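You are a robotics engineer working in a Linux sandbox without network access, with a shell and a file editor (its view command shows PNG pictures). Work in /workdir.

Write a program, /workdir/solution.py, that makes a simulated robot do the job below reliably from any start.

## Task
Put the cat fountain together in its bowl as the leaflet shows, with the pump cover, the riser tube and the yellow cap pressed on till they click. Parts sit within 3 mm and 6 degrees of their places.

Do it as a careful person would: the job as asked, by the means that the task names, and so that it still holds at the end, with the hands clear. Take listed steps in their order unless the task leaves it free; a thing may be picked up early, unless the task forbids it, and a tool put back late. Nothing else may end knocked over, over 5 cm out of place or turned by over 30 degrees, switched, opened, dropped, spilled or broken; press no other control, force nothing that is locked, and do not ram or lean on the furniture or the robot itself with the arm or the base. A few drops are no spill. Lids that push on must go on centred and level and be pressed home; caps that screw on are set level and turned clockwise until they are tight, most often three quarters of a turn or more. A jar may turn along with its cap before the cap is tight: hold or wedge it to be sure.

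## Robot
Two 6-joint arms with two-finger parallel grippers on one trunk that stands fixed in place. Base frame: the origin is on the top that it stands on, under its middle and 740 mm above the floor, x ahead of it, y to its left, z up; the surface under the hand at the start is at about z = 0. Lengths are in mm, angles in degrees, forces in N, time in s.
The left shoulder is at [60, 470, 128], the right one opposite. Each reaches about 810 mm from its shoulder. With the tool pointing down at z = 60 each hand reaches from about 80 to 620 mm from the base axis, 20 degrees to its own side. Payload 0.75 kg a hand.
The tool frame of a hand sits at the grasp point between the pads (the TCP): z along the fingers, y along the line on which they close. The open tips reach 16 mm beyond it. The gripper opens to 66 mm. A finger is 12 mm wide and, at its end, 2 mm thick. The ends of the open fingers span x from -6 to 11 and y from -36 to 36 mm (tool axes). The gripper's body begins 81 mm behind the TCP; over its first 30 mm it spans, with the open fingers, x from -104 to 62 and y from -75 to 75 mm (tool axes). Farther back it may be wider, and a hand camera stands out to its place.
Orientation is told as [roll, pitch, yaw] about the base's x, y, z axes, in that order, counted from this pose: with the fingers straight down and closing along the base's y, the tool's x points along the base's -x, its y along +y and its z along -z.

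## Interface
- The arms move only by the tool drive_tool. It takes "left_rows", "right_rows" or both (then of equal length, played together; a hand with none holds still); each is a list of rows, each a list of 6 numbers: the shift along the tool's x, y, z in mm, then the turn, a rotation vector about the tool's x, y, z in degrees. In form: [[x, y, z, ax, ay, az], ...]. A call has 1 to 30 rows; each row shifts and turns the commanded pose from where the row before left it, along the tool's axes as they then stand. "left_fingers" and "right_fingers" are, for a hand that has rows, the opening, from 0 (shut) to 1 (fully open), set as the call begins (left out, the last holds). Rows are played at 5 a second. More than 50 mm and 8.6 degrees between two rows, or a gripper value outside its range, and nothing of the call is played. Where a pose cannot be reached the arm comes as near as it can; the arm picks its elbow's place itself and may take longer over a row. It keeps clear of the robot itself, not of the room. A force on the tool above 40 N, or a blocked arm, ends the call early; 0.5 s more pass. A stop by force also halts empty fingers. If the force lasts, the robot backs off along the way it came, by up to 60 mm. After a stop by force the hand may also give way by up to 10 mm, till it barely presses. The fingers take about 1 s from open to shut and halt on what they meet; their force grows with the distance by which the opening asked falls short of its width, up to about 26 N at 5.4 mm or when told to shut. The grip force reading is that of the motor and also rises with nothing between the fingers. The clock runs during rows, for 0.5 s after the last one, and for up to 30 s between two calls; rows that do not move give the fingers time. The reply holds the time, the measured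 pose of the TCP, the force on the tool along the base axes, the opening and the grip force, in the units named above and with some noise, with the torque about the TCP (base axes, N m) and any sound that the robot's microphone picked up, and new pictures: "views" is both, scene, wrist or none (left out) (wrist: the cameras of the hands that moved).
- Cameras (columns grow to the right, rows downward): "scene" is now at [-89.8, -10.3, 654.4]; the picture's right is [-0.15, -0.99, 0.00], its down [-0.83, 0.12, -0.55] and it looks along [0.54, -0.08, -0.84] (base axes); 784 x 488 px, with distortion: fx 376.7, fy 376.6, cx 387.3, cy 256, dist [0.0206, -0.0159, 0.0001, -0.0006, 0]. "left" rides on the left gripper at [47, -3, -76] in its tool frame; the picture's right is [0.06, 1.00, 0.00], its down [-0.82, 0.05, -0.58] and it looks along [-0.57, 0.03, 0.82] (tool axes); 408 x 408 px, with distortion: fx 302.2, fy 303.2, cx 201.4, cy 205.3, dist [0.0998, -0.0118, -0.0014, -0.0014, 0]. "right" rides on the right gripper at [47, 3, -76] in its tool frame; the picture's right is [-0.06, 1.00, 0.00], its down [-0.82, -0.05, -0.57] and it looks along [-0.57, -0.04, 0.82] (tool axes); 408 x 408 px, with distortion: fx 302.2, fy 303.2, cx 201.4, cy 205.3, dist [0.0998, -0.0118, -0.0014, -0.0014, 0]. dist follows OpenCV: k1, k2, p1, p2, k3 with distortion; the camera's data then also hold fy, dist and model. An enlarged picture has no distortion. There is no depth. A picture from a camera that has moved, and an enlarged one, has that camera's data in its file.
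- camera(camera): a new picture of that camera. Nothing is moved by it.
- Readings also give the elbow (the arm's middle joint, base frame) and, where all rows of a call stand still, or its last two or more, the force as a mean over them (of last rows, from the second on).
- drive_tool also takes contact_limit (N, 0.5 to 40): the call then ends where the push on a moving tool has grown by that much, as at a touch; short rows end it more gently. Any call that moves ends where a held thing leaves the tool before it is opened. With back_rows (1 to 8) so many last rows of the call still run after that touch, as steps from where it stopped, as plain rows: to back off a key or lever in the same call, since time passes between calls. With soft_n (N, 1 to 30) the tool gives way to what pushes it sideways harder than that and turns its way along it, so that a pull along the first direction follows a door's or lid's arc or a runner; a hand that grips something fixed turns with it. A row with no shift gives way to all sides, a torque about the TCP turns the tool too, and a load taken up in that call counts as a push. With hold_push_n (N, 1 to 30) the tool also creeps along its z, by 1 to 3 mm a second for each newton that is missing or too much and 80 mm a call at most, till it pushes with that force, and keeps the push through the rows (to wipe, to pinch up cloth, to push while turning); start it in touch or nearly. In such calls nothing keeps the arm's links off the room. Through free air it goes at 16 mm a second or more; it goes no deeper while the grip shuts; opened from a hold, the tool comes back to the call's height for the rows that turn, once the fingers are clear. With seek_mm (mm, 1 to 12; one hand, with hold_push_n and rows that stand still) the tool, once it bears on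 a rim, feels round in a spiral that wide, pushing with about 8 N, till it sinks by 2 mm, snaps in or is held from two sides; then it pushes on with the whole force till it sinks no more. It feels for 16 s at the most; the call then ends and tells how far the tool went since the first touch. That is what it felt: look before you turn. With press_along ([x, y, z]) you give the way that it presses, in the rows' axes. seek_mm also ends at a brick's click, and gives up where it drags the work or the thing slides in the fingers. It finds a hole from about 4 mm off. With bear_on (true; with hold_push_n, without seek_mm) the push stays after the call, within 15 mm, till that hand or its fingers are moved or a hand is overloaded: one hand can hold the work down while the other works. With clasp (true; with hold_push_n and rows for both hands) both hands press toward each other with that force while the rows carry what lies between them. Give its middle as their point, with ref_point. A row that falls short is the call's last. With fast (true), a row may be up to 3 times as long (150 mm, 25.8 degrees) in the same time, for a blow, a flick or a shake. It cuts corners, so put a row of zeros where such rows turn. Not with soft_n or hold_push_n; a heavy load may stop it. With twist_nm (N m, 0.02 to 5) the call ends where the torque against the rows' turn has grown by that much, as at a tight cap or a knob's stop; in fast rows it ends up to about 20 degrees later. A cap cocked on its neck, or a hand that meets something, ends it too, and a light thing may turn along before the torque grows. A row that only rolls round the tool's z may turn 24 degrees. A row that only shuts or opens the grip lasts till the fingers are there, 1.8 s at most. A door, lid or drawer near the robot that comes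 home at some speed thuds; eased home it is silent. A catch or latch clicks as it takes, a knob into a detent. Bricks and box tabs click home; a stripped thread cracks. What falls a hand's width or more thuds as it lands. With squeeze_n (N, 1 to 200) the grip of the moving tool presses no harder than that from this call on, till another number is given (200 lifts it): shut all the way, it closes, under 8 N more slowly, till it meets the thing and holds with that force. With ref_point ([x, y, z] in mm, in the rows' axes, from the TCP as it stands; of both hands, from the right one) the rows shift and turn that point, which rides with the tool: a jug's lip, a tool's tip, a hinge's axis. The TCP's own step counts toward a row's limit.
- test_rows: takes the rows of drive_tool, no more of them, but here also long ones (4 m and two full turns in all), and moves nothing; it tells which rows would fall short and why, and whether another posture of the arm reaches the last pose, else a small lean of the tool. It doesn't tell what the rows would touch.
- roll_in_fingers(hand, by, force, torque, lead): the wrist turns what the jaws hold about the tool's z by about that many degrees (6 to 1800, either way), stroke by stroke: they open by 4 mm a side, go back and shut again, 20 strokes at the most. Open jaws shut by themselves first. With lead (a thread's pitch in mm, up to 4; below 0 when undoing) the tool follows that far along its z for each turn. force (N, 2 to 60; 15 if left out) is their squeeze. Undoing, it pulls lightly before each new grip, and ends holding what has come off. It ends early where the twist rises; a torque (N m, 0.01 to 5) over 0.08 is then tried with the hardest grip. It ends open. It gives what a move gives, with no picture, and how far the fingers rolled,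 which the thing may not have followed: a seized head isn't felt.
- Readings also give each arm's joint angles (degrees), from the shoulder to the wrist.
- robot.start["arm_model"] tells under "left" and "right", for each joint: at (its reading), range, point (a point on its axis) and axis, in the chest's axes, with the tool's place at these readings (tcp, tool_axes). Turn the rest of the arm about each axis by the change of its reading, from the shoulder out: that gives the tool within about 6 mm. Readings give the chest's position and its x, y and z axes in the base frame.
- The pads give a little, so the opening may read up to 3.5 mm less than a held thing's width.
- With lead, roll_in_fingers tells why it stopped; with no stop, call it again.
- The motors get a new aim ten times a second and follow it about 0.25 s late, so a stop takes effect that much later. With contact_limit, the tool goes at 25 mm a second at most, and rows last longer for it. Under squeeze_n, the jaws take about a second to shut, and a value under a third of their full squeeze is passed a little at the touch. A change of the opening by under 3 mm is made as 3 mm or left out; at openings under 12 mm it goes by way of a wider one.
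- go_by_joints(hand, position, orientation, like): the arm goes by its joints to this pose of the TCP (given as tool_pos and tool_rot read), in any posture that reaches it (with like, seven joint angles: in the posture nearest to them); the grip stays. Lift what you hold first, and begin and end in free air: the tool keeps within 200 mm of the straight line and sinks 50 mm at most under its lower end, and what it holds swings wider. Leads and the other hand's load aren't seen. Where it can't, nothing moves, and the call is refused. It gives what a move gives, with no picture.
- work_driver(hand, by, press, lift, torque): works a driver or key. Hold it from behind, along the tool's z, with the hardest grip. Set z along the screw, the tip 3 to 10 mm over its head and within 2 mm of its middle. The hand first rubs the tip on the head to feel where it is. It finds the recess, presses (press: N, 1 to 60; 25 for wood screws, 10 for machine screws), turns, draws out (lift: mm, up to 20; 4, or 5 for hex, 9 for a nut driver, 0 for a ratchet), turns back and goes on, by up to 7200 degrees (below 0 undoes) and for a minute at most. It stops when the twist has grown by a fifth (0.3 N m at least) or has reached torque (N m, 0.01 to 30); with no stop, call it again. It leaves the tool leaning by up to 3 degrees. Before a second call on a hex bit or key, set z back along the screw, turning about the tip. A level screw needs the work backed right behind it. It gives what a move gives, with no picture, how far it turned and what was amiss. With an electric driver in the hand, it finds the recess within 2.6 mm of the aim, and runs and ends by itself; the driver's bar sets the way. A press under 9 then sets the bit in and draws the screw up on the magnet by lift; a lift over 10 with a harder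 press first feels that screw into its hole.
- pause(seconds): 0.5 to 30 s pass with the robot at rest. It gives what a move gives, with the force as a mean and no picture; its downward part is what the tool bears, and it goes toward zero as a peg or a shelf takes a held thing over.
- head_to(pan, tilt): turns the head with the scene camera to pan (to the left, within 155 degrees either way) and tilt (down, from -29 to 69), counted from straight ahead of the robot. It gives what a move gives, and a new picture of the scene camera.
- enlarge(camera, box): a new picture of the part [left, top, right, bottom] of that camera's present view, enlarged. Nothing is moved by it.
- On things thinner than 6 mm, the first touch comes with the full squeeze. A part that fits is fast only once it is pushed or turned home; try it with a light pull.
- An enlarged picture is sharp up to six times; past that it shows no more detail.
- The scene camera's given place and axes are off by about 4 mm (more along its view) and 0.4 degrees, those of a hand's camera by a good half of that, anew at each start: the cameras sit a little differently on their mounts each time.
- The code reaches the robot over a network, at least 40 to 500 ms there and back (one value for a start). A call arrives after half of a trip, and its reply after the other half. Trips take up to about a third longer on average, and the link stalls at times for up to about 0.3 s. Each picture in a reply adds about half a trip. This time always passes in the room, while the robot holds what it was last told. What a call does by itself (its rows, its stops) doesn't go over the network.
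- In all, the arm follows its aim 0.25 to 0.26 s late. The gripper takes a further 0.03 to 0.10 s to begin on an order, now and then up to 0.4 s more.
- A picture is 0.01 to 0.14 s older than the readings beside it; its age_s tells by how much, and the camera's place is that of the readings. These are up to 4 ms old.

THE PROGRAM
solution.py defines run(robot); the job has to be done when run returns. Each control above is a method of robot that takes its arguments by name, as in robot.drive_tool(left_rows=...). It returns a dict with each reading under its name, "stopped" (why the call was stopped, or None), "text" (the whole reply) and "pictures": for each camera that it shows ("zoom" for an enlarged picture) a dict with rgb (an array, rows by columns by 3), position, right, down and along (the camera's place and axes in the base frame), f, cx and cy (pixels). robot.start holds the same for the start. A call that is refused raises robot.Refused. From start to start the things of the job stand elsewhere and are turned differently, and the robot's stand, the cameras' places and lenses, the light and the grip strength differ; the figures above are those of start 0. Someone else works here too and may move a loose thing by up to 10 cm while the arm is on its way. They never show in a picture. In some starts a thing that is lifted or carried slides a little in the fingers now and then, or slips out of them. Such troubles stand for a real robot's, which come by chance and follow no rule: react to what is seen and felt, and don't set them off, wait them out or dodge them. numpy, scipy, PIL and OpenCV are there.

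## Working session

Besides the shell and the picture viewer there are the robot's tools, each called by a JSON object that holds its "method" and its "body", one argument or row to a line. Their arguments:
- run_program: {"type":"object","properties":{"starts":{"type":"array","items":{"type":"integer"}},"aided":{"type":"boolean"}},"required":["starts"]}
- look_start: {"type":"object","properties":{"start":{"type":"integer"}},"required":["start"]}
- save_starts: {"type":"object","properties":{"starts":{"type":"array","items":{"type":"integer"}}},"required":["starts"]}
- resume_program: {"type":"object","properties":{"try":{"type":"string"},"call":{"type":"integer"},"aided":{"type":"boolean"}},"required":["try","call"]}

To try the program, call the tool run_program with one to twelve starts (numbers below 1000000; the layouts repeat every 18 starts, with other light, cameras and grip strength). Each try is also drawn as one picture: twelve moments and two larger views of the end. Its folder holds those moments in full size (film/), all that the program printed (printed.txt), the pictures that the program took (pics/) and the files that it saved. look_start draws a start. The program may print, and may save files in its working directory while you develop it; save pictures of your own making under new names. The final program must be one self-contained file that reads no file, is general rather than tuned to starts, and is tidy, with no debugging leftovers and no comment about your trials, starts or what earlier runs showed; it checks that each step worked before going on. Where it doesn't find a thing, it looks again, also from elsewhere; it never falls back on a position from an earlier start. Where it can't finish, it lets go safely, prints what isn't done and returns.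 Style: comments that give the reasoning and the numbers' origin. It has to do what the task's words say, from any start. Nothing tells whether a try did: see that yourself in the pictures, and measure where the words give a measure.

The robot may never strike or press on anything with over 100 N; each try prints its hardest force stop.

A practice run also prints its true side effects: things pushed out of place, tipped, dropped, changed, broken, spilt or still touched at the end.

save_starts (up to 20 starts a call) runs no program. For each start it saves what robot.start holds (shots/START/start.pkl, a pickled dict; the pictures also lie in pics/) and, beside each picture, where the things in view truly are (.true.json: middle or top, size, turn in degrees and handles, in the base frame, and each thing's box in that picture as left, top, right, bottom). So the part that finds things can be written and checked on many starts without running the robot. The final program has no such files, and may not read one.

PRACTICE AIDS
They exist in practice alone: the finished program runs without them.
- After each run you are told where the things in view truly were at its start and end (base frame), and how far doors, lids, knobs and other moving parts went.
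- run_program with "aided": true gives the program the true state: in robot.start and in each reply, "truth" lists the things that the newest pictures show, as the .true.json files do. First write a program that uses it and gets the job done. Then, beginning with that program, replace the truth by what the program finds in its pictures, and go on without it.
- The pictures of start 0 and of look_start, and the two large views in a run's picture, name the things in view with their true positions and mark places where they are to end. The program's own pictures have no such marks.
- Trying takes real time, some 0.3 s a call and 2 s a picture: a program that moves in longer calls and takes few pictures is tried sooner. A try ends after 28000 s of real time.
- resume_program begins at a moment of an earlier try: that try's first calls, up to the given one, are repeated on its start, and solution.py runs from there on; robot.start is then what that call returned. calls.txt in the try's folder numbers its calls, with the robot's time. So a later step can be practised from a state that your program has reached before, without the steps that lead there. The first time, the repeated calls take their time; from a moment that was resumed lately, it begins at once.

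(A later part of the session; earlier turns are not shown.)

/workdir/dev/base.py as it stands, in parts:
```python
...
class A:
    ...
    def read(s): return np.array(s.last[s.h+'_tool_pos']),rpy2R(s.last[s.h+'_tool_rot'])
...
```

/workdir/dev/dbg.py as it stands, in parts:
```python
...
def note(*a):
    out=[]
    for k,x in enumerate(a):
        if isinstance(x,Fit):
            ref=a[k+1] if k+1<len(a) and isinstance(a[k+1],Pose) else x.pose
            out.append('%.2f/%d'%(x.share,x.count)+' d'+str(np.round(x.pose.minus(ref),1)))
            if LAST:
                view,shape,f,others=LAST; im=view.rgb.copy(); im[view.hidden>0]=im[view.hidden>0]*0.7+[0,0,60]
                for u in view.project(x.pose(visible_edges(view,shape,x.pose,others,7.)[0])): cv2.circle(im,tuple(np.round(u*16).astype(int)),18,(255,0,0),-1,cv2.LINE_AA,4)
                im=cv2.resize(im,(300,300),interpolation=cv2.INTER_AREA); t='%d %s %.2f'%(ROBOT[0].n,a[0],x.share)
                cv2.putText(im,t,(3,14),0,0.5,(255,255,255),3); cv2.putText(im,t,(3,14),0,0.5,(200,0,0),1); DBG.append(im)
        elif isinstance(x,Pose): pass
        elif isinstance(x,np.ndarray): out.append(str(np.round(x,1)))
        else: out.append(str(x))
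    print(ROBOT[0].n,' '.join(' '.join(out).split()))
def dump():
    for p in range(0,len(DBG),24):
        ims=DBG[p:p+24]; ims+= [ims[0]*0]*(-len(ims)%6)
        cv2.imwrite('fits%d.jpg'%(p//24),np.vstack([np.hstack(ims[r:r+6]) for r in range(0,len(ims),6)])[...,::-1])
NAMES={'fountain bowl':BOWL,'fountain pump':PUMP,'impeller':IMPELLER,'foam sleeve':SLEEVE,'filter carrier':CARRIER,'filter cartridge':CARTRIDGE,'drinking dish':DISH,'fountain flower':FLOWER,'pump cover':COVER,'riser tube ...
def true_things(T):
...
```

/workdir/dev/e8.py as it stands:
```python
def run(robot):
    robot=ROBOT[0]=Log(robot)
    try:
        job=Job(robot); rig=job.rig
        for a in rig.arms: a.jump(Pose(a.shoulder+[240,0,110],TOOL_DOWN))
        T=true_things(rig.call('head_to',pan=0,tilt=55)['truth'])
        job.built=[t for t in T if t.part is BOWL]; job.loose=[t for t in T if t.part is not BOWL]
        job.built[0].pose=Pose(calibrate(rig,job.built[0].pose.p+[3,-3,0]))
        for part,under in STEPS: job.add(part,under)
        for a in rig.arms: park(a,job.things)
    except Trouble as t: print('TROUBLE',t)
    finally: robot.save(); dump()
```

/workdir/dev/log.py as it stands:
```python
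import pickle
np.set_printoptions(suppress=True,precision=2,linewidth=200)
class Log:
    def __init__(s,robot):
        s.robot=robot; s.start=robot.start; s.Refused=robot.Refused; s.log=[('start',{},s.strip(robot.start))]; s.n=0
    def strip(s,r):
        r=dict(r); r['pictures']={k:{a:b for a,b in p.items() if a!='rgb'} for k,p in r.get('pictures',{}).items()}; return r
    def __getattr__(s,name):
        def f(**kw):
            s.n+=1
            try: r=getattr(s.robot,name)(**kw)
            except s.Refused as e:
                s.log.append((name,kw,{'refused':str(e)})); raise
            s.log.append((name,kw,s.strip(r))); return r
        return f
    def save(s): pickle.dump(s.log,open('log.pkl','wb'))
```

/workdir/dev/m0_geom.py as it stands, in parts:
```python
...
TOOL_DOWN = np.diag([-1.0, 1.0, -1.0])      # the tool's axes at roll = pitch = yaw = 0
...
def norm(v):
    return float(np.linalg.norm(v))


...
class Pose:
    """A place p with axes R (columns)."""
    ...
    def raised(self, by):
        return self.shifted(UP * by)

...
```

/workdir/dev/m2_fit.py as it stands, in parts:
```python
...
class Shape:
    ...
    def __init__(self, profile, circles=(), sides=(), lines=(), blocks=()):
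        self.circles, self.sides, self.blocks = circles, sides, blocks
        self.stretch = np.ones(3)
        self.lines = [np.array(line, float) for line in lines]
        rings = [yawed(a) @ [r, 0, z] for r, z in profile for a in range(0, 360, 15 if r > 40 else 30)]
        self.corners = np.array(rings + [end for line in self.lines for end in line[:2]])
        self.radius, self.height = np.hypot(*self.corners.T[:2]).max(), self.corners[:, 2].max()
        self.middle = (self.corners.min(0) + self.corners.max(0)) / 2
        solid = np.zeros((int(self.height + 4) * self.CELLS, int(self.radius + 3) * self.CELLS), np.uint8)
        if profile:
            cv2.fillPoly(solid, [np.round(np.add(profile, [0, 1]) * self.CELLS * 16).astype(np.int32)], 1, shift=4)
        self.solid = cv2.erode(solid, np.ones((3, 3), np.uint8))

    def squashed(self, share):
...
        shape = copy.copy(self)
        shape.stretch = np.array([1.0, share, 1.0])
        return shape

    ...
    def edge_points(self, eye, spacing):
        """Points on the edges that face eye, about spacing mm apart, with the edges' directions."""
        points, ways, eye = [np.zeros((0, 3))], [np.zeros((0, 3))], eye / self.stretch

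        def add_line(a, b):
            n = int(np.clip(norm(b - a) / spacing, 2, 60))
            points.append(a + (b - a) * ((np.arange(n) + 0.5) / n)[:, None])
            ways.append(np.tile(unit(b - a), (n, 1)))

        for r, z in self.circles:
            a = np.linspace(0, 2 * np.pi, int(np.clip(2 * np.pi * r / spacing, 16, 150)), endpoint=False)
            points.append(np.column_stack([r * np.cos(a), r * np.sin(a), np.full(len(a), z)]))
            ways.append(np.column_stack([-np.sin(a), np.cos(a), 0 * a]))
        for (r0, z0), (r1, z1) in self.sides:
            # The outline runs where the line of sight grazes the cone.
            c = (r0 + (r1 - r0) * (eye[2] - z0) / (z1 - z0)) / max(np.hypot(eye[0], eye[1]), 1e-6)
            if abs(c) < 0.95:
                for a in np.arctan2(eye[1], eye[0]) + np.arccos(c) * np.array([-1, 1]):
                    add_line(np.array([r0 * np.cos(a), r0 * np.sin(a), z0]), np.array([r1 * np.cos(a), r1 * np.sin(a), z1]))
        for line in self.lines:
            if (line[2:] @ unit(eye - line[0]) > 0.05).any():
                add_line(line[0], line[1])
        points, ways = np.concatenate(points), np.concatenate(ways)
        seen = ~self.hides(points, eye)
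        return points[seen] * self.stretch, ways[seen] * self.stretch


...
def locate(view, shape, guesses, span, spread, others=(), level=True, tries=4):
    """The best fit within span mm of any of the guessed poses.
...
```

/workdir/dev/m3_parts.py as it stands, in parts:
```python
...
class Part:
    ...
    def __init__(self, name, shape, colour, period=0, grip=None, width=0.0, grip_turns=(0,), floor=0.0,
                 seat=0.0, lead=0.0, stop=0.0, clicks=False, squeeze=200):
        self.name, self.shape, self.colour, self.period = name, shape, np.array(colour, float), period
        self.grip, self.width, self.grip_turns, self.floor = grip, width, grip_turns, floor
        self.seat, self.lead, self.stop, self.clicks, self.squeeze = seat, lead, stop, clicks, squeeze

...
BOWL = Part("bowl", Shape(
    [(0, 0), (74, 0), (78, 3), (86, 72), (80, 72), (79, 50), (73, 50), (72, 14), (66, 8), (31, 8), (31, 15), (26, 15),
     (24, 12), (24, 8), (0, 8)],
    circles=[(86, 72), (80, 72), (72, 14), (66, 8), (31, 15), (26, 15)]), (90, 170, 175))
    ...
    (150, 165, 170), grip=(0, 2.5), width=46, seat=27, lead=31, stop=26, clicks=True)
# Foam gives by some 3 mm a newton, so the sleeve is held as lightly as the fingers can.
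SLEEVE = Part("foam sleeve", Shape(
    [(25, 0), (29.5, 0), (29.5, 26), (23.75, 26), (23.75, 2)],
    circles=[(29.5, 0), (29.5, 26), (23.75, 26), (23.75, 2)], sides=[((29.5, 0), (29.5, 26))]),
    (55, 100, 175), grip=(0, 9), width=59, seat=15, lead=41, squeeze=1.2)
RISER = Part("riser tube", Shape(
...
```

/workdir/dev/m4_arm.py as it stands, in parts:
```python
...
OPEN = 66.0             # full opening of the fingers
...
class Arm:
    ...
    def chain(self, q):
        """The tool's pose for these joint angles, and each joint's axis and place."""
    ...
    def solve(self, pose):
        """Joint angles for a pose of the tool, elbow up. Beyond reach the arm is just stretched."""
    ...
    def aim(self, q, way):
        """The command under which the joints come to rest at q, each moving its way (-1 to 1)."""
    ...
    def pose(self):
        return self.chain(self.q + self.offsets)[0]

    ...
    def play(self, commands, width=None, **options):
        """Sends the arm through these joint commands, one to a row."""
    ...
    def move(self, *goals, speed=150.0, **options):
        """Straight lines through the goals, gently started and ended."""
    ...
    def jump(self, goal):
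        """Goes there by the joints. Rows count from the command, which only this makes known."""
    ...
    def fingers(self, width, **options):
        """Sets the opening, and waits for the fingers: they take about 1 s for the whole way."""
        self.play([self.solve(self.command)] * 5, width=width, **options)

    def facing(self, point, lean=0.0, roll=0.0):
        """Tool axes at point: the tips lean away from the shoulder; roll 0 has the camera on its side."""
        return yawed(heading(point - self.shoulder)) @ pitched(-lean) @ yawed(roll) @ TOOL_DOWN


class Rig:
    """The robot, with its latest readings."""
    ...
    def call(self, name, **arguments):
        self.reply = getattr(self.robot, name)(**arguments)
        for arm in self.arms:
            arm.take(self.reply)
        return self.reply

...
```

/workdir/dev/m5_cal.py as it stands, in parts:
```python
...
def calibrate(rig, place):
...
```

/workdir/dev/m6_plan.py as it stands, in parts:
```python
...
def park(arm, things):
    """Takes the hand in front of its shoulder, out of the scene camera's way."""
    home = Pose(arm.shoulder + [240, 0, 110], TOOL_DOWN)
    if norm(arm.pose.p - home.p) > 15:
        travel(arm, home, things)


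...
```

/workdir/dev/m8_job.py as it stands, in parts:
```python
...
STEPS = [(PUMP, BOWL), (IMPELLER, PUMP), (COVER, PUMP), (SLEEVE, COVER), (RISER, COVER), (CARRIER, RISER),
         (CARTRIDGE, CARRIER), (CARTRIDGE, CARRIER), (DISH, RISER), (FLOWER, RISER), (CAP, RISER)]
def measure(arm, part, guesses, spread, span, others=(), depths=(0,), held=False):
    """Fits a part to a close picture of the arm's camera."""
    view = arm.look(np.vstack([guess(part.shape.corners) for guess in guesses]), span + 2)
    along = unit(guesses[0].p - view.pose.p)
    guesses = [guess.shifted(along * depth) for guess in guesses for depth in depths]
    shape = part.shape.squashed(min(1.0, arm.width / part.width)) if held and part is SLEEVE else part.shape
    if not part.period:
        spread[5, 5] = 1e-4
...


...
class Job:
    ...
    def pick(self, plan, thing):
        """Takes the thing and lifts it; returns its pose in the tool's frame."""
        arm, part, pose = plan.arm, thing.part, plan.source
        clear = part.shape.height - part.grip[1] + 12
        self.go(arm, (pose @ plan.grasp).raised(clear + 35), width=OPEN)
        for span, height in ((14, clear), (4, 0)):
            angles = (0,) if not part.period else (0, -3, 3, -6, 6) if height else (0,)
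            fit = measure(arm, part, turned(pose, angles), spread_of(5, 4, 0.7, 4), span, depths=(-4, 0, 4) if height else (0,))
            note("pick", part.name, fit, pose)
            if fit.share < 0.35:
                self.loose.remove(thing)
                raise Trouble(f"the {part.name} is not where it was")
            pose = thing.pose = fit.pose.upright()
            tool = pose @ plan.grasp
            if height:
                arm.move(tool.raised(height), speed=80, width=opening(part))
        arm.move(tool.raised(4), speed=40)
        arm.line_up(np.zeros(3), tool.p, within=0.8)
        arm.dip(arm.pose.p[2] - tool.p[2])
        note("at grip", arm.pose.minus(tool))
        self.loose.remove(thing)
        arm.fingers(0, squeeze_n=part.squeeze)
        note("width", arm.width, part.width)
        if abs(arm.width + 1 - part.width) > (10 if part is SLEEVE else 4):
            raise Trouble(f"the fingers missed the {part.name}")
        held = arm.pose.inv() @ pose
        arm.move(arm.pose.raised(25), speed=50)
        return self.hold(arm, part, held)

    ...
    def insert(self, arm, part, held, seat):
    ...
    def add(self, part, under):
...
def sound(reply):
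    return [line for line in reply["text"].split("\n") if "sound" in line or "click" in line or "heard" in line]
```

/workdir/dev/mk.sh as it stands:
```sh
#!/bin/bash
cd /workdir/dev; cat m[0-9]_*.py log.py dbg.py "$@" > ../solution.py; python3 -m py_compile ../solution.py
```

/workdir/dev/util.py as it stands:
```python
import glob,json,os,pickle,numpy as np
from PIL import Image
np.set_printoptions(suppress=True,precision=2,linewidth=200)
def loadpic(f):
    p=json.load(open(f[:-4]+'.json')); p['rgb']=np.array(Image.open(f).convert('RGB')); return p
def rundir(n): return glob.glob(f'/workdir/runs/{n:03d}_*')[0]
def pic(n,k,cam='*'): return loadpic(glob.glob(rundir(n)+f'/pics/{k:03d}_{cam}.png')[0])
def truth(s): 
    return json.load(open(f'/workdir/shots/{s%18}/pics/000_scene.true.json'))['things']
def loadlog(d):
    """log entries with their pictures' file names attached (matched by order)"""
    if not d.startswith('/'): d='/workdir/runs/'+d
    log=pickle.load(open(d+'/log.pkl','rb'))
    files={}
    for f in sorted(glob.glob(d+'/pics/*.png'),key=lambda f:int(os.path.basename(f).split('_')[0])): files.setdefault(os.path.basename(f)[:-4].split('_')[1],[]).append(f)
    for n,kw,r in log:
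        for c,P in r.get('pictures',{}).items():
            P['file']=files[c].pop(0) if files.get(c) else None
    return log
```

```bash
cd /workdir/dev; cat > e10.py <<'EOF'


def run(robot):
    robot=ROBOT[0]=Log(robot); rng=np.random.default_rng(1)
    try:
        rig=Rig(robot); arm=rig.arms[0]
        rig.arms[1].jump(Pose(rig.arms[1].shoulder+[240,0,110],TOOL_DOWN))
        P=np.array([368,-74,150.]); arm.jump(Pose(P,arm.facing(P)))
        def gbj(q):
            command=arm.chain(q)[0]; angles=Rotation.from_matrix(command.R@TOOL_DOWN).as_euler('xyz',degrees=True)
            rig.call('go_by_joints',hand=arm.hand,position=command.p.tolist(),orientation=angles.tolist(),like=np.insert(q,2,0.).tolist()); arm.command=command
        c0=arm.solve(arm.command)
        for mode in ('one','one+6','fine','gbj','contact'):
            E=[]
            for k in range(14):
                c=c0.copy(); c[1]+=(-1)**k*0.9; a=arm.solve(arm.command)
                if mode=='one': arm.play([c])
                if mode=='one+6': arm.play([c]*7)
                if mode=='fine': arm.play([a+(c-a)*s for s in np.linspace(0,1,21)[1:]])
                if mode=='gbj': gbj(c)
                if mode=='contact': arm.play([c],contact_limit=30)
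                E.append(c-arm.aim(arm.q,0.))
            E=np.array(E); print(mode,'std',E[1:].std(0)); print(' q1',E[:,1]); print(' q3',E[:,3]); print(' q4',E[:,4])
    except Trouble as t: print('TROUBLE',t)
    finally: robot.save(); dump()
EOF
./mk.sh e10.py
```

```text
(no output)
```

{"method": "run_program", "body": {
  "starts": [0],
  "aided": true
}}

```text
start 0: the program ran to its end; ended at 144 s after 72 calls; force stops 0; side effects: none; picture: runs/017_start0/film.png
truly, at the start (base frame, mm): fountain bowl middle [368.0, -74.0, 36.0], turned -87.0 degrees; fountain pump middle [241.0, -288.0, 11.0], turned -16.0 degrees; impeller middle [191.0, -210.0, 11.0], turned 10.0 degrees; foam sleeve middle [184.0, -106.0, 13.0], turned -62.0 degrees; filter carrier middle [437.0, 135.0, 11.0], turned 111.0 degrees; filter cartridge middle [481.0, -553.0, 10.0], turned 11.0 degrees; filter cartridge middle [372.0, 339.0, 10.0], turned -84.0 degrees; drinking dish middle [426.0, -290.0, 11.0], turned -99.0 degrees; fountain flower middle [261.0, -509.0, 9.0], turned -154.0 degrees; pump cover middle [277.0, -393.0, 12.0], turned 56.0 degrees; riser tube middle [271.0, 227.0, 50.0], turned -82.0 degrees; bubbler cap middle [227.0, 34.0, 8.0], turned 86.0 degrees; drying holder middle [275.0, 202.0, 14.0], turned -82.0 degrees; leaflet middle [672.0, -25.0, 133.0], turned -94.0 degrees
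truly, at the end (base frame, mm): fountain bowl middle [368.0, -74.0, 36.0], turned -87.0 degrees; fountain pump middle [241.0, -288.0, 11.0], turned -16.0 degrees; impeller middle [191.0, -210.0, 11.0], turned 10.0 degrees; foam sleeve middle [184.0, -106.0, 13.0], turned -62.0 degrees; filter carrier middle [437.0, 135.0, 11.0], turned 111.0 degrees; filter cartridge middle [481.0, -553.0, 10.0], turned 11.0 degrees; filter cartridge middle [372.0, 339.0, 10.0], turned -84.0 degrees; drinking dish middle [426.0, -290.0, 11.0], turned -99.0 degrees; fountain flower middle [261.0, -509.0, 9.0], turned -154.0 degrees; pump cover middle [277.0, -393.0, 12.0], turned 56.0 degrees; riser tube middle [271.0, 227.0, 50.0], turned -82.0 degrees; bubbler cap middle [227.0, 34.0, 8.0], turned 86.0 degrees; leaflet middle [672.0, -25.0, 133.0], turned -94.0 degrees; drying holder middle [275.0, 202.0, 14.0], turned -82.0 degrees
one std [0.02 0.83 0.07 0.11 0.13 0.05]
 q1 [ 1.03 -0.9   0.72 -0.68  0.79 -0.89  0.79 -0.82  0.86 -0.79  0.89 -0.78  1.1  -0.76]
 q3 [ 0.   0.2  0.2  0.2  0.1 -0.  -0.1 -0.  -0.   0.1 -0.  -0.   0.   0.3]
 q4 [ 0.4  -0.05 -0.05  0.25  0.06 -0.14 -0.08  0.02  0.15  0.14  0.16 -0.08  0.18 -0.12]
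one+6 std [0.03 0.81 0.14 0.07 0.18 0.03]
 q1 [ 0.93 -0.63  0.8  -0.82  0.9  -0.83  0.67 -0.98  0.63 -0.84  0.83 -0.82  0.84 -0.9 ]
 q3 [ 0.2  0.   0.1  0.1  0.1  0.1  0.1  0.1 -0.   0.   0.   0.1  0.2  0.2]
 q4 [ 0.04  0.07  0.09 -0.12 -0.17 -0.07 -0.12 -0.26 -0.15 -0.09  0.27  0.07  0.14 -0.43]
fine std [0.02 0.88 0.14 0.07 0.16 0.02]
 q1 [ 0.91 -0.82  0.84 -1.    0.82 -0.84  0.99 -0.69  1.08 -0.72  0.92 -0.83  0.91 -0.89]
 q3 [ 0.   0.1  0.1  0.2  0.1  0.2 -0.   0.1  0.1  0.2  0.1  0.   0.   0.1]
 q4 [ 0.49 -0.11  0.13 -0.19  0.18 -0.08  0.19  0.05  0.36  0.04  0.21 -0.03  0.14 -0.19]
gbj std [0.02 0.87 0.09 0.07 0.22 0.02]
 q1 [ 0.96 -0.8   0.94 -0.89  0.89 -0.77  0.8  -0.83  0.88 -0.79  0.99 -0.8   1.07 -0.81]
 q3 [ 0.1  0.1  0.  -0.   0.2  0.  -0.   0.1  0.2  0.   0.1  0.1  0.  -0. ]
 q4 [ 0.16 -0.13  0.15 -0.39  0.15 -0.08  0.02  0.02  0.13  0.01  0.25 -0.14  0.44 -0.33]
contact std [0.02 0.83 0.06 0.08 0.17 0.04]
 q1 [ 0.94 -0.71  0.91 -0.9   0.73 -0.94  0.88 -0.85  0.97 -0.76  0.91 -0.75  0.5  -0.85]
 q3 [ 0.   0.   0.1  0.1 -0.   0.1  0.2 -0.1  0.1  0.   0.2  0.1 -0.   0.1]
 q4 [ 0.05  0.02 -0.06 -0.14 -0.05 -0.26  0.22 -0.12  0.31  0.01  0.13 -0.17 -0.32 -0.06]
```

```bash
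cd /workdir/dev; python3 - <<'EOF'
s=open('m2_fit.py').read()
s=s.replace("self.stretch = np.ones(3)\n","self.stretch, self.shift = np.ones(3), np.zeros(3)\n")
s=s.replace('''    def squashed(self, share):
        """The shape pressed to this share of its width along y."""
        shape = copy.copy(self)
        shape.stretch = np.array([1.0, share, 1.0])
''','''    def squashed(self, share, x):
        """The shape pressed toward x, to this share of its width."""
        shape = copy.copy(self)
        shape.stretch, shape.shift = np.array([share, 1.0, 1.0]), np.array([x * (1 - share), 0, 0])
''').replace("eye / self.stretch","(eye - self.shift) / self.stretch").replace("points[seen] * self.stretch,","points[seen] * self.stretch + self.shift,")
open('m2_fit.py','w').write(s)
s=open('m3_parts.py').read()
s=s.replace("stop=0.0, clicks=False, squeeze=200):","stop=0.0, clicks=False):")
s=s.replace("""self.seat, self.lead, self.stop, self.clicks, self.squeeze = seat, lead, stop, clicks, squeeze""","""self.seat, self.lead, self.stop, self.clicks = seat, lead, stop, clicks""")
s=s.replace("# Foam gives by some 3 mm a newton, so the sleeve is held as lightly as the fingers can.","# Foam goes oval in a grip across it, so the sleeve is taken by its wall.")
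s=s.replace("grip=(0, 9), width=59, seat=15, lead=41, squeeze=1.2)","grip=(26.6, 13), width=5.8, grip_turns=(90, 270), seat=15, lead=41, stop=41)")
open('m3_parts.py','w').write(s)
s=open('m8_job.py').read()
s=s.replace("""    shape = part.shape.squashed(min(1.0, arm.width / part.width)) if held and part is SLEEVE else part.shape
""","""    shapes = [part.shape.squashed(share, part.grip[0]) for share in np.arange(0.4, 1.0, 0.025)] if held and part is SLEEVE else [part.shape]
""")
s=s.replace("""    return locate(view, shape, guesses, span, spread, [other.solid for other in others], level=False)""","""    fits = [locate(view, shape, guesses, span, spread, [other.solid for other in others], level=False) for shape in shapes]
    if len(fits) > 1:
        note(arm.width, np.array([10 * f.share for f in fits]))
        return locate(view, shapes[np.argmax([f.share for f in fits])], guesses, span, spread, level=False)
    return fits[0]""")
s=s.replace("arm.fingers(0, squeeze_n=part.squeeze)","arm.fingers(0)").replace("> (10 if part is SLEEVE else 4):","> 4:")
open('m8_job.py','w').write(s)
EOF
./mk.sh e8.py
```

```text
(no output)
```

{"method": "run_program", "body": {
  "starts": [0],
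  "aided": true
}}

```text
start 0: the program ran to its end; ended at 113 s after 33 calls; force stops 0; side effects: none; picture: runs/018_start0/film.png
truly, at the start (base frame, mm): fountain bowl middle [368.0, -74.0, 36.0], turned -87.0 degrees; fountain pump middle [241.0, -288.0, 11.0], turned -16.0 degrees; impeller middle [191.0, -210.0, 11.0], turned 10.0 degrees; foam sleeve middle [184.0, -106.0, 13.0], turned -62.0 degrees; filter carrier middle [437.0, 135.0, 11.0], turned 111.0 degrees; filter cartridge middle [481.0, -553.0, 10.0], turned 11.0 degrees; filter cartridge middle [372.0, 339.0, 10.0], turned -84.0 degrees; drinking dish middle [426.0, -290.0, 11.0], turned -99.0 degrees; fountain flower middle [261.0, -509.0, 9.0], turned -154.0 degrees; pump cover middle [277.0, -393.0, 12.0], turned 56.0 degrees; riser tube middle [271.0, 227.0, 50.0], turned -82.0 degrees; bubbler cap middle [227.0, 34.0, 8.0], turned 86.0 degrees; drying holder middle [275.0, 202.0, 14.0], turned -82.0 degrees; leaflet middle [672.0, -25.0, 133.0], turned -94.0 degrees
truly, at the end (base frame, mm): fountain bowl middle [368.0, -74.0, 36.0], turned -87.0 degrees; fountain pump middle [235.0, -289.0, 11.0], turned -40.0 degrees; impeller middle [191.0, -210.0, 11.0], turned 10.0 degrees; foam sleeve middle [184.0, -106.0, 13.0], turned -62.0 degrees; filter carrier middle [437.0, 135.0, 11.0], turned 111.0 degrees; filter cartridge middle [481.0, -553.0, 10.0], turned 11.0 degrees; filter cartridge middle [372.0, 339.0, 10.0], turned -84.0 degrees; drinking dish middle [426.0, -290.0, 11.0], turned -99.0 degrees; fountain flower middle [261.0, -509.0, 9.0], turned -154.0 degrees; pump cover middle [277.0, -393.0, 12.0], turned 56.0 degrees; riser tube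 middle [271.0, 227.0, 50.0], turned -82.0 degrees; bubbler cap middle [227.0, 34.0, 8.0], turned 86.0 degrees; drying holder middle [275.0, 202.0, 14.0], turned -82.0 degrees
21 cal [367. -76.1 -0.3] 1.0 16 [-1.7 -0.1 -0.1 2.2 2.3 -0.7] [-0.7 -0.2 -0. 2.4 0.2 -3.2]
21 PLAN pump right 0 0 [ 45. -3. 137. 0. 47. 1.] [52. 35. 76. 0. 69. 7.]
24 sight bowl 0.86/386 d[ 0.1 -0.3 -0. 0.1 -0.1 -0. ]
26 pick pump 0.74/365 d[-4.9 -0.4 -1. -0.1 -0.2 -0. ]
28 pick pump 0.67/449 d[ 0.2 -0.4 -0.1 0. -0.3 0. ]
31 at grip [ 0.3 0.2 0.8 -0.1 0.1 0.1]
32 width 45.1 46
TROUBLE the right arm was stopped: stopped in row 6 (right hand): the held thing left the tool; the commanded pose is now the measured one
```

```bash
cd /workdir/dev; cat > e8.py <<'EOF'


def run(robot):
    robot=ROBOT[0]=Log(robot)
    try:
        job=Job(robot); rig=job.rig
        for a in rig.arms: a.jump(Pose(a.shoulder+[240,0,110],TOOL_DOWN))
        T=true_things(rig.call('head_to',pan=0,tilt=55)['truth'])
        job.built=[t for t in T if t.part is BOWL]; job.loose=[t for t in T if t.part is not BOWL]
        job.built[0].pose=Pose(calibrate(rig,job.built[0].pose.p+[3,-3,0]))
        for part,under in STEPS:
            for attempt in range(4):
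                try: job.add(part,under); break
                except Trouble as t:
                    print('TROUBLE',part.name,t,sound(rig.reply))
                    if attempt==3 or 'no plan' in str(t): raise
                    for a in rig.arms:
                        if a.width<60: a.fingers(min(OPEN,a.width+25)); a.move(a.pose.raised(40),speed=50)
                        park(a,job.things)
                    tr=rig.call('head_to',pan=0,tilt=55)['truth']
                    print([{k:v for k,v in t.items() if k in('centre','foot_top_z','size','yaw','tilt','up')} for t in tr if NAMES[t['name']] is part])
                    job.loose=[t for t in true_things(tr) if t.part is not BOWL and norm((t.pose.p-job.built[0].pose.p)[:2])>60]
                    if not any(t.part is part for t in job.loose): raise
        for a in rig.arms: park(a,job.things)
    except Trouble as t: print('END',t)
    finally: robot.save(); dump()
EOF
python3 - <<'EOF'
s=open('/workdir/dev/dbg.py').read()
s=s.replace("    print(ROBOT[0].n,' '.join(' '.join(out).split()))","    open('notes.txt','a').write('%d %s\\n'%(ROBOT[0].n,' '.join(' '.join(out).split())))")
s+='''_print=print
def print(*a):
    _print(ROBOT[0].n,*a); _print(ROBOT[0].n,'>>>',*a,file=open('notes.txt','a'))
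'''
open('/workdir/dev/dbg.py','w').write(s)
EOF
./mk.sh e8.py
```

```text
(no output)
```

{"method": "run_program", "body": {
  "starts": [0],
  "aided": true
}}

```text
start 0: the program ran to its end; ended at 337 s after 167 calls; force stops 0; side effects: none; picture: runs/019_start0/film.png
truly, at the start (base frame, mm): fountain bowl middle [368.0, -74.0, 36.0], turned -87.0 degrees; fountain pump middle [241.0, -288.0, 11.0], turned -16.0 degrees; impeller middle [191.0, -210.0, 11.0], turned 10.0 degrees; foam sleeve middle [184.0, -106.0, 13.0], turned -62.0 degrees; filter carrier middle [437.0, 135.0, 11.0], turned 111.0 degrees; filter cartridge middle [481.0, -553.0, 10.0], turned 11.0 degrees; filter cartridge middle [372.0, 339.0, 10.0], turned -84.0 degrees; drinking dish middle [426.0, -290.0, 11.0], turned -99.0 degrees; fountain flower middle [261.0, -509.0, 9.0], turned -154.0 degrees; pump cover middle [277.0, -393.0, 12.0], turned 56.0 degrees; riser tube middle [271.0, 227.0, 50.0], turned -82.0 degrees; bubbler cap middle [227.0, 34.0, 8.0], turned 86.0 degrees; drying holder middle [275.0, 202.0, 14.0], turned -82.0 degrees; leaflet middle [672.0, -25.0, 133.0], turned -94.0 degrees
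truly, at the end (base frame, mm): fountain bowl middle [368.0, -74.0, 36.0], turned -87.0 degrees; fountain pump middle [368.0, -74.0, 19.0], turned -30.0 degrees; impeller middle [336.0, -100.0, 30.0], turned -98.0 degrees; foam sleeve middle [184.0, -106.0, 13.0], turned -62.0 degrees; filter carrier middle [437.0, 135.0, 11.0], turned 111.0 degrees; filter cartridge middle [481.0, -553.0, 10.0], turned 11.0 degrees; filter cartridge middle [372.0, 339.0, 10.0], turned -84.0 degrees; drinking dish middle [426.0, -290.0, 11.0], turned -99.0 degrees; fountain flower middle [261.0, -509.0, 9.0], turned -154.0 degrees; pump cover middle [326.0, -107.0, 23.0], turned 165.0 degrees; riser tube middle [271.0, 227.0, 50.0], turned -82.0 degrees; bubbler cap middle [227.0, 34.0, 8.0], turned 86.0 degrees; drying holder middle [275.0, 202.0, 14.0], turned -82.0 degrees; leaflet middle [672.0, -25.0, 133.0], turned -94.0 degrees
35 TROUBLE pump the right arm was stopped: stopped in row 11 (right hand): the held thing left the tool; the commanded pose is now the measured one []
41 [{'centre': [318.0, -192.0, 11.0], 'size': [46.0, 46.0, 22.0], 'yaw': -26.0, 'tilt': 180, 'foot_top_z': [0.0, 22.0]}]
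152 TROUBLE foam sleeve the pump cover is not where it was []
154 [{'centre': [184.0, -106.0, 13.0], 'size': [59.0, 59.0, 26.0], 'yaw': -62.0, 'tilt': 0, 'foot_top_z': [0.0, 26.0]}]
157 TROUBLE foam sleeve the pump cover is not where it was []
159 [{'centre': [184.0, -106.0, 13.0], 'size': [59.0, 59.0, 26.0], 'yaw': -62.0, 'tilt': 0, 'foot_top_z': [0.0, 26.0]}]
162 TROUBLE foam sleeve the pump cover is not where it was []
164 [{'centre': [184.0, -106.0, 13.0], 'size': [59.0, 59.0, 26.0], 'yaw': -62.0, 'tilt': 0, 'foot_top_z': [0.0, 26.0]}]
167 TROUBLE foam sleeve the pump cover is not where it was []
167 END the pump cover is not where it was
```

```bash
cd /workdir; head -30 runs/019_start0/notes.txt | cut -c1-200; cd dev; python3 - <<'EOF'
from util import *
for d,a,b in (('018_start0',30,34),('019_start0',30,37)):
    log=pickle.load(open('/workdir/runs/'+d+'/log.pkl','rb'))
    for k,(n,kw,r) in list(enumerate(log))[a:b]:
        print(k,n,len(kw.get('right_rows',[])),r.get('clock'),r.get('right_gripper_width'),r.get('right_gripper_force'),r.get('stopped'), r.get('right_tool_pos'),[l for l in r['text'].split('\n') if 'heard' in l])
EOF
```

```text
21 cal [367.2 -76. -0.2] 0.4 16 [-1.7 -0. -0.1 2.2 2.4 -0.8] [-0.7 -0.2 0.1 2.4 0.1 -3.2]
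21 PLAN pump right 0 0 [ 45. -3. 137. 0. 47. 1.] [52. 35. 76. 0. 69. 7.]
24 sight bowl 0.86/388 d[-0. -0.3 -0. 0.1 -0.1 -0. ]
26 pick pump 0.73/366 d[-4.7 -0.5 -1. 0.1 -0. -0. ]
28 pick pump 0.68/446 d[ 0.1 -0.3 0.1 0.1 -0.2 -0. ]
31 at grip [ 0.3 0.5 1.2 -0.2 0.3 -0. ]
32 width 45.1 46
34 hold pump 0.64/390 d[ 0.4 0.4 -0. 0.3 -0.3 0. ]
35 >>> TROUBLE pump the right arm was stopped: stopped in row 11 (right hand): the held thing left the tool; the commanded pose is now the measured one []
41 >>> [{'centre': [318.0, -192.0, 11.0], 'size': [46.0, 46.0, 22.0], 'yaw': -26.0, 'tilt': 180, 'foot_top_z': [0.0, 22.0]}]
41 PLAN pump right 0 0 [ 47. 16. 110. 0. 54. -2.] [52. 35. 76. 0. 69. 7.]
43 sight bowl 0.86/387 d[-0.2 -0.1 -0.2 0. 0. 0. ]
46 pick pump 0.39/367 d[-2.2 -1. 1.1 0.8 -1.2 0. ]
48 pick pump 0.43/445 d[-0.4 -0.6 0.4 0.1 -0.2 -0. ]
50 at grip [ 0.2 -0. 0.1 -0.4 0.3 -0.1]
51 width 44.5 46
53 hold pump 0.32/394 d[ 0.4 0.1 -0.4 0.3 -0.2 0. ]
57 hold pump 0.33/393 d[-0.3 -0.2 -0.5 0.1 0.4 -0. ]
64 lined up 0.68 5.4 [-0.6 -1.1 -4.7 -0.7 0.7 -0.1]
65 down 0.0 [-0.1 0.1 1.7 -0. -0.2 -0. ] [-1.7 -1.1 2.3]
66 hold pump 0.34/394 d[ 0.3 -0.1 -0.1 0.2 -0. 0. ]
66 down [ 0.2 0. 1.6 0.2 -0.2 -0. ]
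70 check pump 0.42/444 d[ 0.2 0. 1.6 0.1 -0. 0. ]
70 PLAN impeller right 1 0 [ 64. 2. 130. 0. 48. -36.] [52. 34. 75. 0. 71. 7.]
72 sight pump 0.44/437 d[-0.2 0.3 0. -0.1 -0. -0. ]
74 pick impeller 0.61/285 d[-3.1 0.9 0.5 0.3 -0.1 -0.8]
76 pick impeller 0.50/438 d[ 0.3 0.1 -0.2 0.6 -0.4 -0.2]
82 at grip [ 0.3 0.5 -0.1 -0.3 0.2 -0. ]
83 width 19.9 21
85 hold impeller 0.62/352 d[ 0. -0.4 -0.5 0.3 1. 0.5]
30 drive_tool 2 107.0 66.0 0.0 None [242.4, -279.2, 27.1] []
31 drive_tool 5 108.6 66.0 0.1 None [242.2, -279.7, 24.5] []
32 drive_tool 5 110.7 45.1 25.3 None [241.5, -279.7, 23.1] []
33 drive_tool 7 112.4 20.3 0.0 stopped in row 6 (right hand): the held thing left the tool; the commanded pose is now the measured one [241.8, -279.7, 48.3] []
30 drive_tool 2 106.6 66.0 0.1 None [242.7, -279.4, 28.0] []
31 drive_tool 5 108.3 66.0 0.0 None [242.0, -279.8, 24.7] []
32 drive_tool 5 110.4 45.1 26.0 None [241.0, -281.1, 23.2] []
33 drive_tool 7 112.5 45.1 25.4 None [240.9, -282.0, 47.6] []
34 enlarge 0 None None None None None []
35 drive_tool 16 116.3 0.0 19.0 stopped in row 11 (right hand): the held thing left the tool; the commanded pose is now the measured one [355.3, -87.6, 101.1] []
36 drive_tool 5 118.5 25.0 0.0 None [355.7, -87.9, 101.1] []
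```

View /workdir/runs/019_start0/film.png

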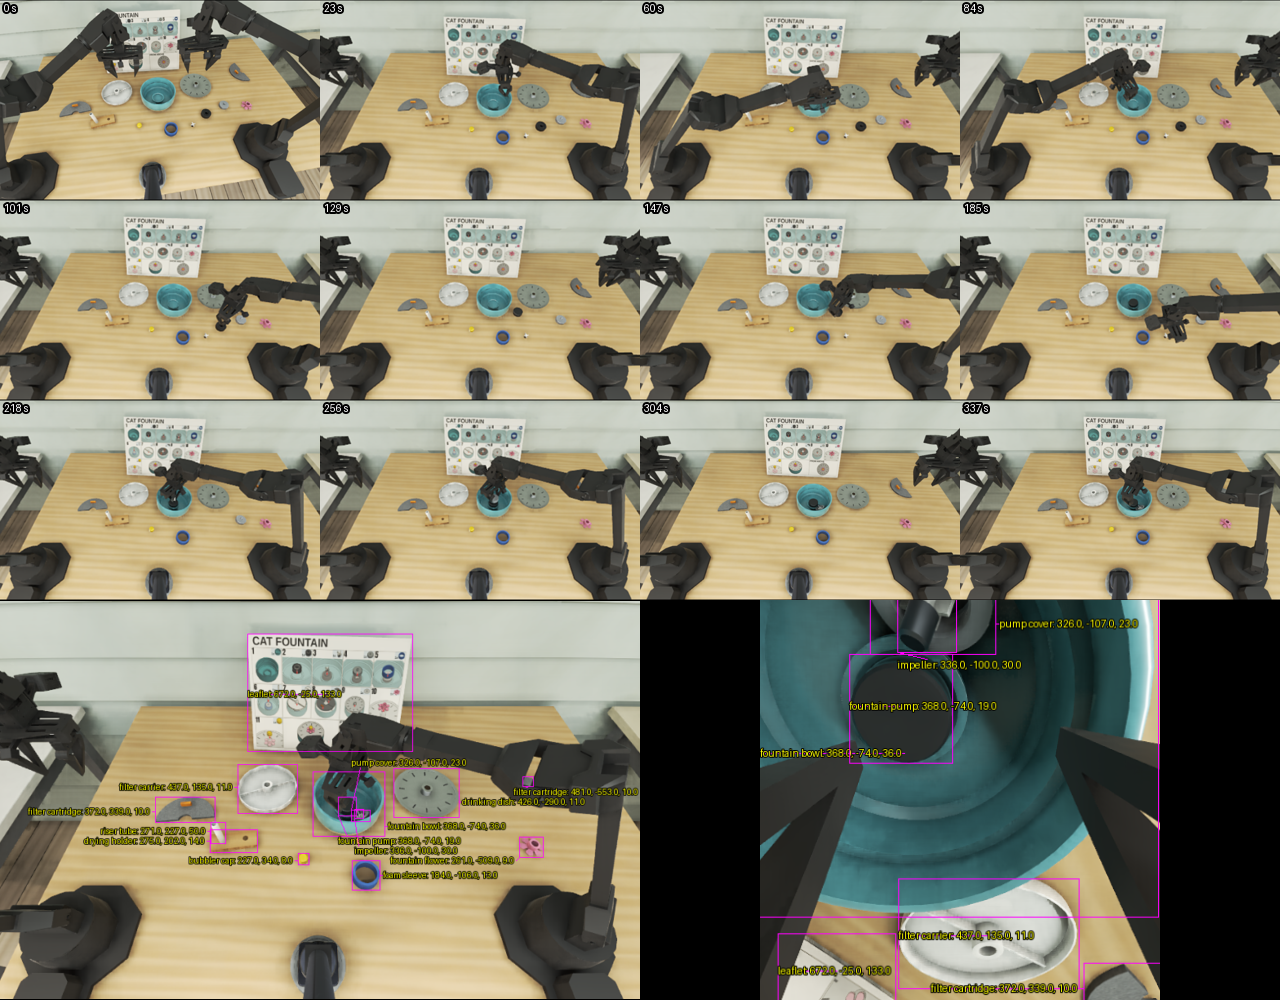

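```bash
cd /workdir/dev; python3 - <<'EOF'
s=open('e8.py').read()
s=s.replace("""                    if not any(t.part is part for t in job.loose): raise""","""                    if not any(t.part is part for t in job.loose) or any(t['tilt']>10 for t in tr if NAMES[t['name']] is part): raise""")
open('e8.py','w').write(s)
EOF
./mk.sh e8.py
```

```text
(no output)
```

{"method": "run_program", "body": {
  "starts": [0,1,2],
  "aided": true
}}

```text
start 0: the program ran to its end; ended at 758 s after 436 calls; force stops 0; side effects: none; picture: runs/020_start0/film.png
truly, at the start (base frame, mm): fountain bowl middle [368.0, -74.0, 36.0], turned -87.0 degrees; fountain pump middle [241.0, -288.0, 11.0], turned -16.0 degrees; impeller middle [191.0, -210.0, 11.0], turned 10.0 degrees; foam sleeve middle [184.0, -106.0, 13.0], turned -62.0 degrees; filter carrier middle [437.0, 135.0, 11.0], turned 111.0 degrees; filter cartridge middle [481.0, -553.0, 10.0], turned 11.0 degrees; filter cartridge middle [372.0, 339.0, 10.0], turned -84.0 degrees; drinking dish middle [426.0, -290.0, 11.0], turned -99.0 degrees; fountain flower middle [261.0, -509.0, 9.0], turned -154.0 degrees; pump cover middle [277.0, -393.0, 12.0], turned 56.0 degrees; riser tube middle [271.0, 227.0, 50.0], turned -82.0 degrees; bubbler cap middle [227.0, 34.0, 8.0], turned 86.0 degrees; drying holder middle [275.0, 202.0, 14.0], turned -82.0 degrees; leaflet middle [672.0, -25.0, 133.0], turned -94.0 degrees
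truly, at the end (base frame, mm): fountain bowl middle [368.0, -74.0, 36.0], turned -87.0 degrees; filter carrier middle [366.0, -74.0, 55.0], turned 107.0 degrees; filter cartridge middle [405.0, -63.0, 57.0], turned -74.0 degrees; drinking dish middle [367.0, -74.0, 77.0], turned -74.0 degrees; fountain flower middle [366.0, -73.0, 97.0], turned -74.0 degrees; riser tube middle [367.0, -74.0, 78.0], turned -83.0 degrees; bubbler cap middle [268.0, 11.0, 8.0], turned 13.0 degrees; drying holder middle [272.0, 200.0, 14.0], turned -79.0 degrees
432 TROUBLE yellow cap the yellow cap does not sit in the fingers []
436 [{'centre': [268.0, 11.0, 8.0], 'size': [23.0, 23.0, 16.0], 'yaw': 13.0, 'tilt': 180, 'foot_top_z': [0.0, 16.0]}]
436 END the yellow cap does not sit in the fingers

start 1: the program ran to its end; ended at 757 s after 379 calls; force stops 0; side effects: none; picture: runs/020_start1/film.png
truly, at the start (base frame, mm): fountain bowl middle [331.0, -12.0, 36.0], turned -88.0 degrees; fountain pump middle [64.0, -137.0, 11.0], turned -38.0 degrees; impeller middle [195.0, 31.0, 11.0], turned -134.0 degrees; foam sleeve middle [2.0, 129.0, 13.0], turned -44.0 degrees; filter carrier middle [365.0, 180.0, 11.0], turned 86.0 degrees; filter cartridge middle [440.0, -404.0, 10.0], turned -58.0 degrees; filter cartridge middle [370.0, 385.0, 10.0], turned -73.0 degrees; drinking dish middle [365.0, -205.0, 11.0], turned -90.0 degrees; fountain flower middle [83.0, -333.0, 9.0], turned 150.0 degrees; pump cover middle [194.0, -211.0, 12.0], turned 69.0 degrees; riser tube middle [220.0, 264.0, 50.0], turned -80.0 degrees; bubbler cap middle [275.0, 443.0, 8.0], turned 27.0 degrees; drying holder middle [224.0, 238.0, 14.0], turned -80.0 degrees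; leaflet middle [626.0, -78.0, 133.0], turned -91.0 degrees
truly, at the end (base frame, mm): fountain bowl middle [331.0, -12.0, 36.0], turned -88.0 degrees; impeller middle [332.0, -11.0, 25.0], turned 152.0 degrees; filter carrier middle [332.0, -12.0, 55.0], turned 121.0 degrees; drinking dish middle [332.0, -12.0, 77.0], turned -60.0 degrees; fountain flower middle [332.0, -11.0, 97.0], turned 120.0 degrees; bubbler cap middle [332.0, -12.0, 116.0], turned -30.0 degrees; drying holder middle [224.0, 239.0, 14.0], turned -81.0 degrees

start 2: the program ran to its end; ended at 610 s after 329 calls; force stops 0; side effects: none; picture: runs/020_start2/film.png
truly, at the start (base frame, mm): fountain bowl middle [236.0, -47.0, 36.0], turned -101.0 degrees; fountain pump middle [84.0, -200.0, 11.0], turned 50.0 degrees; impeller middle [381.0, -60.0, 11.0], turned 6.0 degrees; foam sleeve middle [35.0, 212.0, 13.0], turned -106.0 degrees; filter carrier middle [320.0, 158.0, 11.0], turned 175.0 degrees; filter cartridge middle [320.0, -517.0, 10.0], turned -121.0 degrees; filter cartridge middle [459.0, 356.0, 10.0], turned -48.0 degrees; drinking dish middle [269.0, -252.0, 11.0], turned -90.0 degrees; fountain flower middle [137.0, -306.0, 9.0], turned 175.0 degrees; pump cover middle [25.0, -287.0, 12.0], turned 172.0 degrees; riser tube middle [174.0, 176.0, 50.0], turned -80.0 degrees; bubbler cap middle [162.0, 294.0, 8.0], turned 108.0 degrees; leaflet middle [556.0, -117.0, 133.0], turned -93.0 degrees; drying holder middle [179.0, 150.0, 14.0], turned -80.0 degrees
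truly, at the end (base frame, mm): fountain bowl middle [236.0, -47.0, 36.0], turned -101.0 degrees; filter carrier middle [235.0, -47.0, 55.0], turned 106.0 degrees; drinking dish middle [236.0, -47.0, 77.0], turned -74.0 degrees; fountain flower middle [236.0, -48.0, 97.0], turned -156.0 degrees; riser tube middle [235.0, -47.0, 78.0], turned -96.0 degrees; bubbler cap middle [162.0, 294.0, 8.0], turned 108.0 degrees; drying holder middle [179.0, 150.0, 14.0], turned -80.0 degrees
325 TROUBLE flower the flower does not sit in the fingers []
329 [{'centre': [236.0, -48.0, 97.0], 'size': [55.0, 49.0, 18.0], 'yaw': -156.0, 'tilt': 0, 'foot_top_z': [88.0, 106.0]}]
329 END the flower does not sit in the fingers
```

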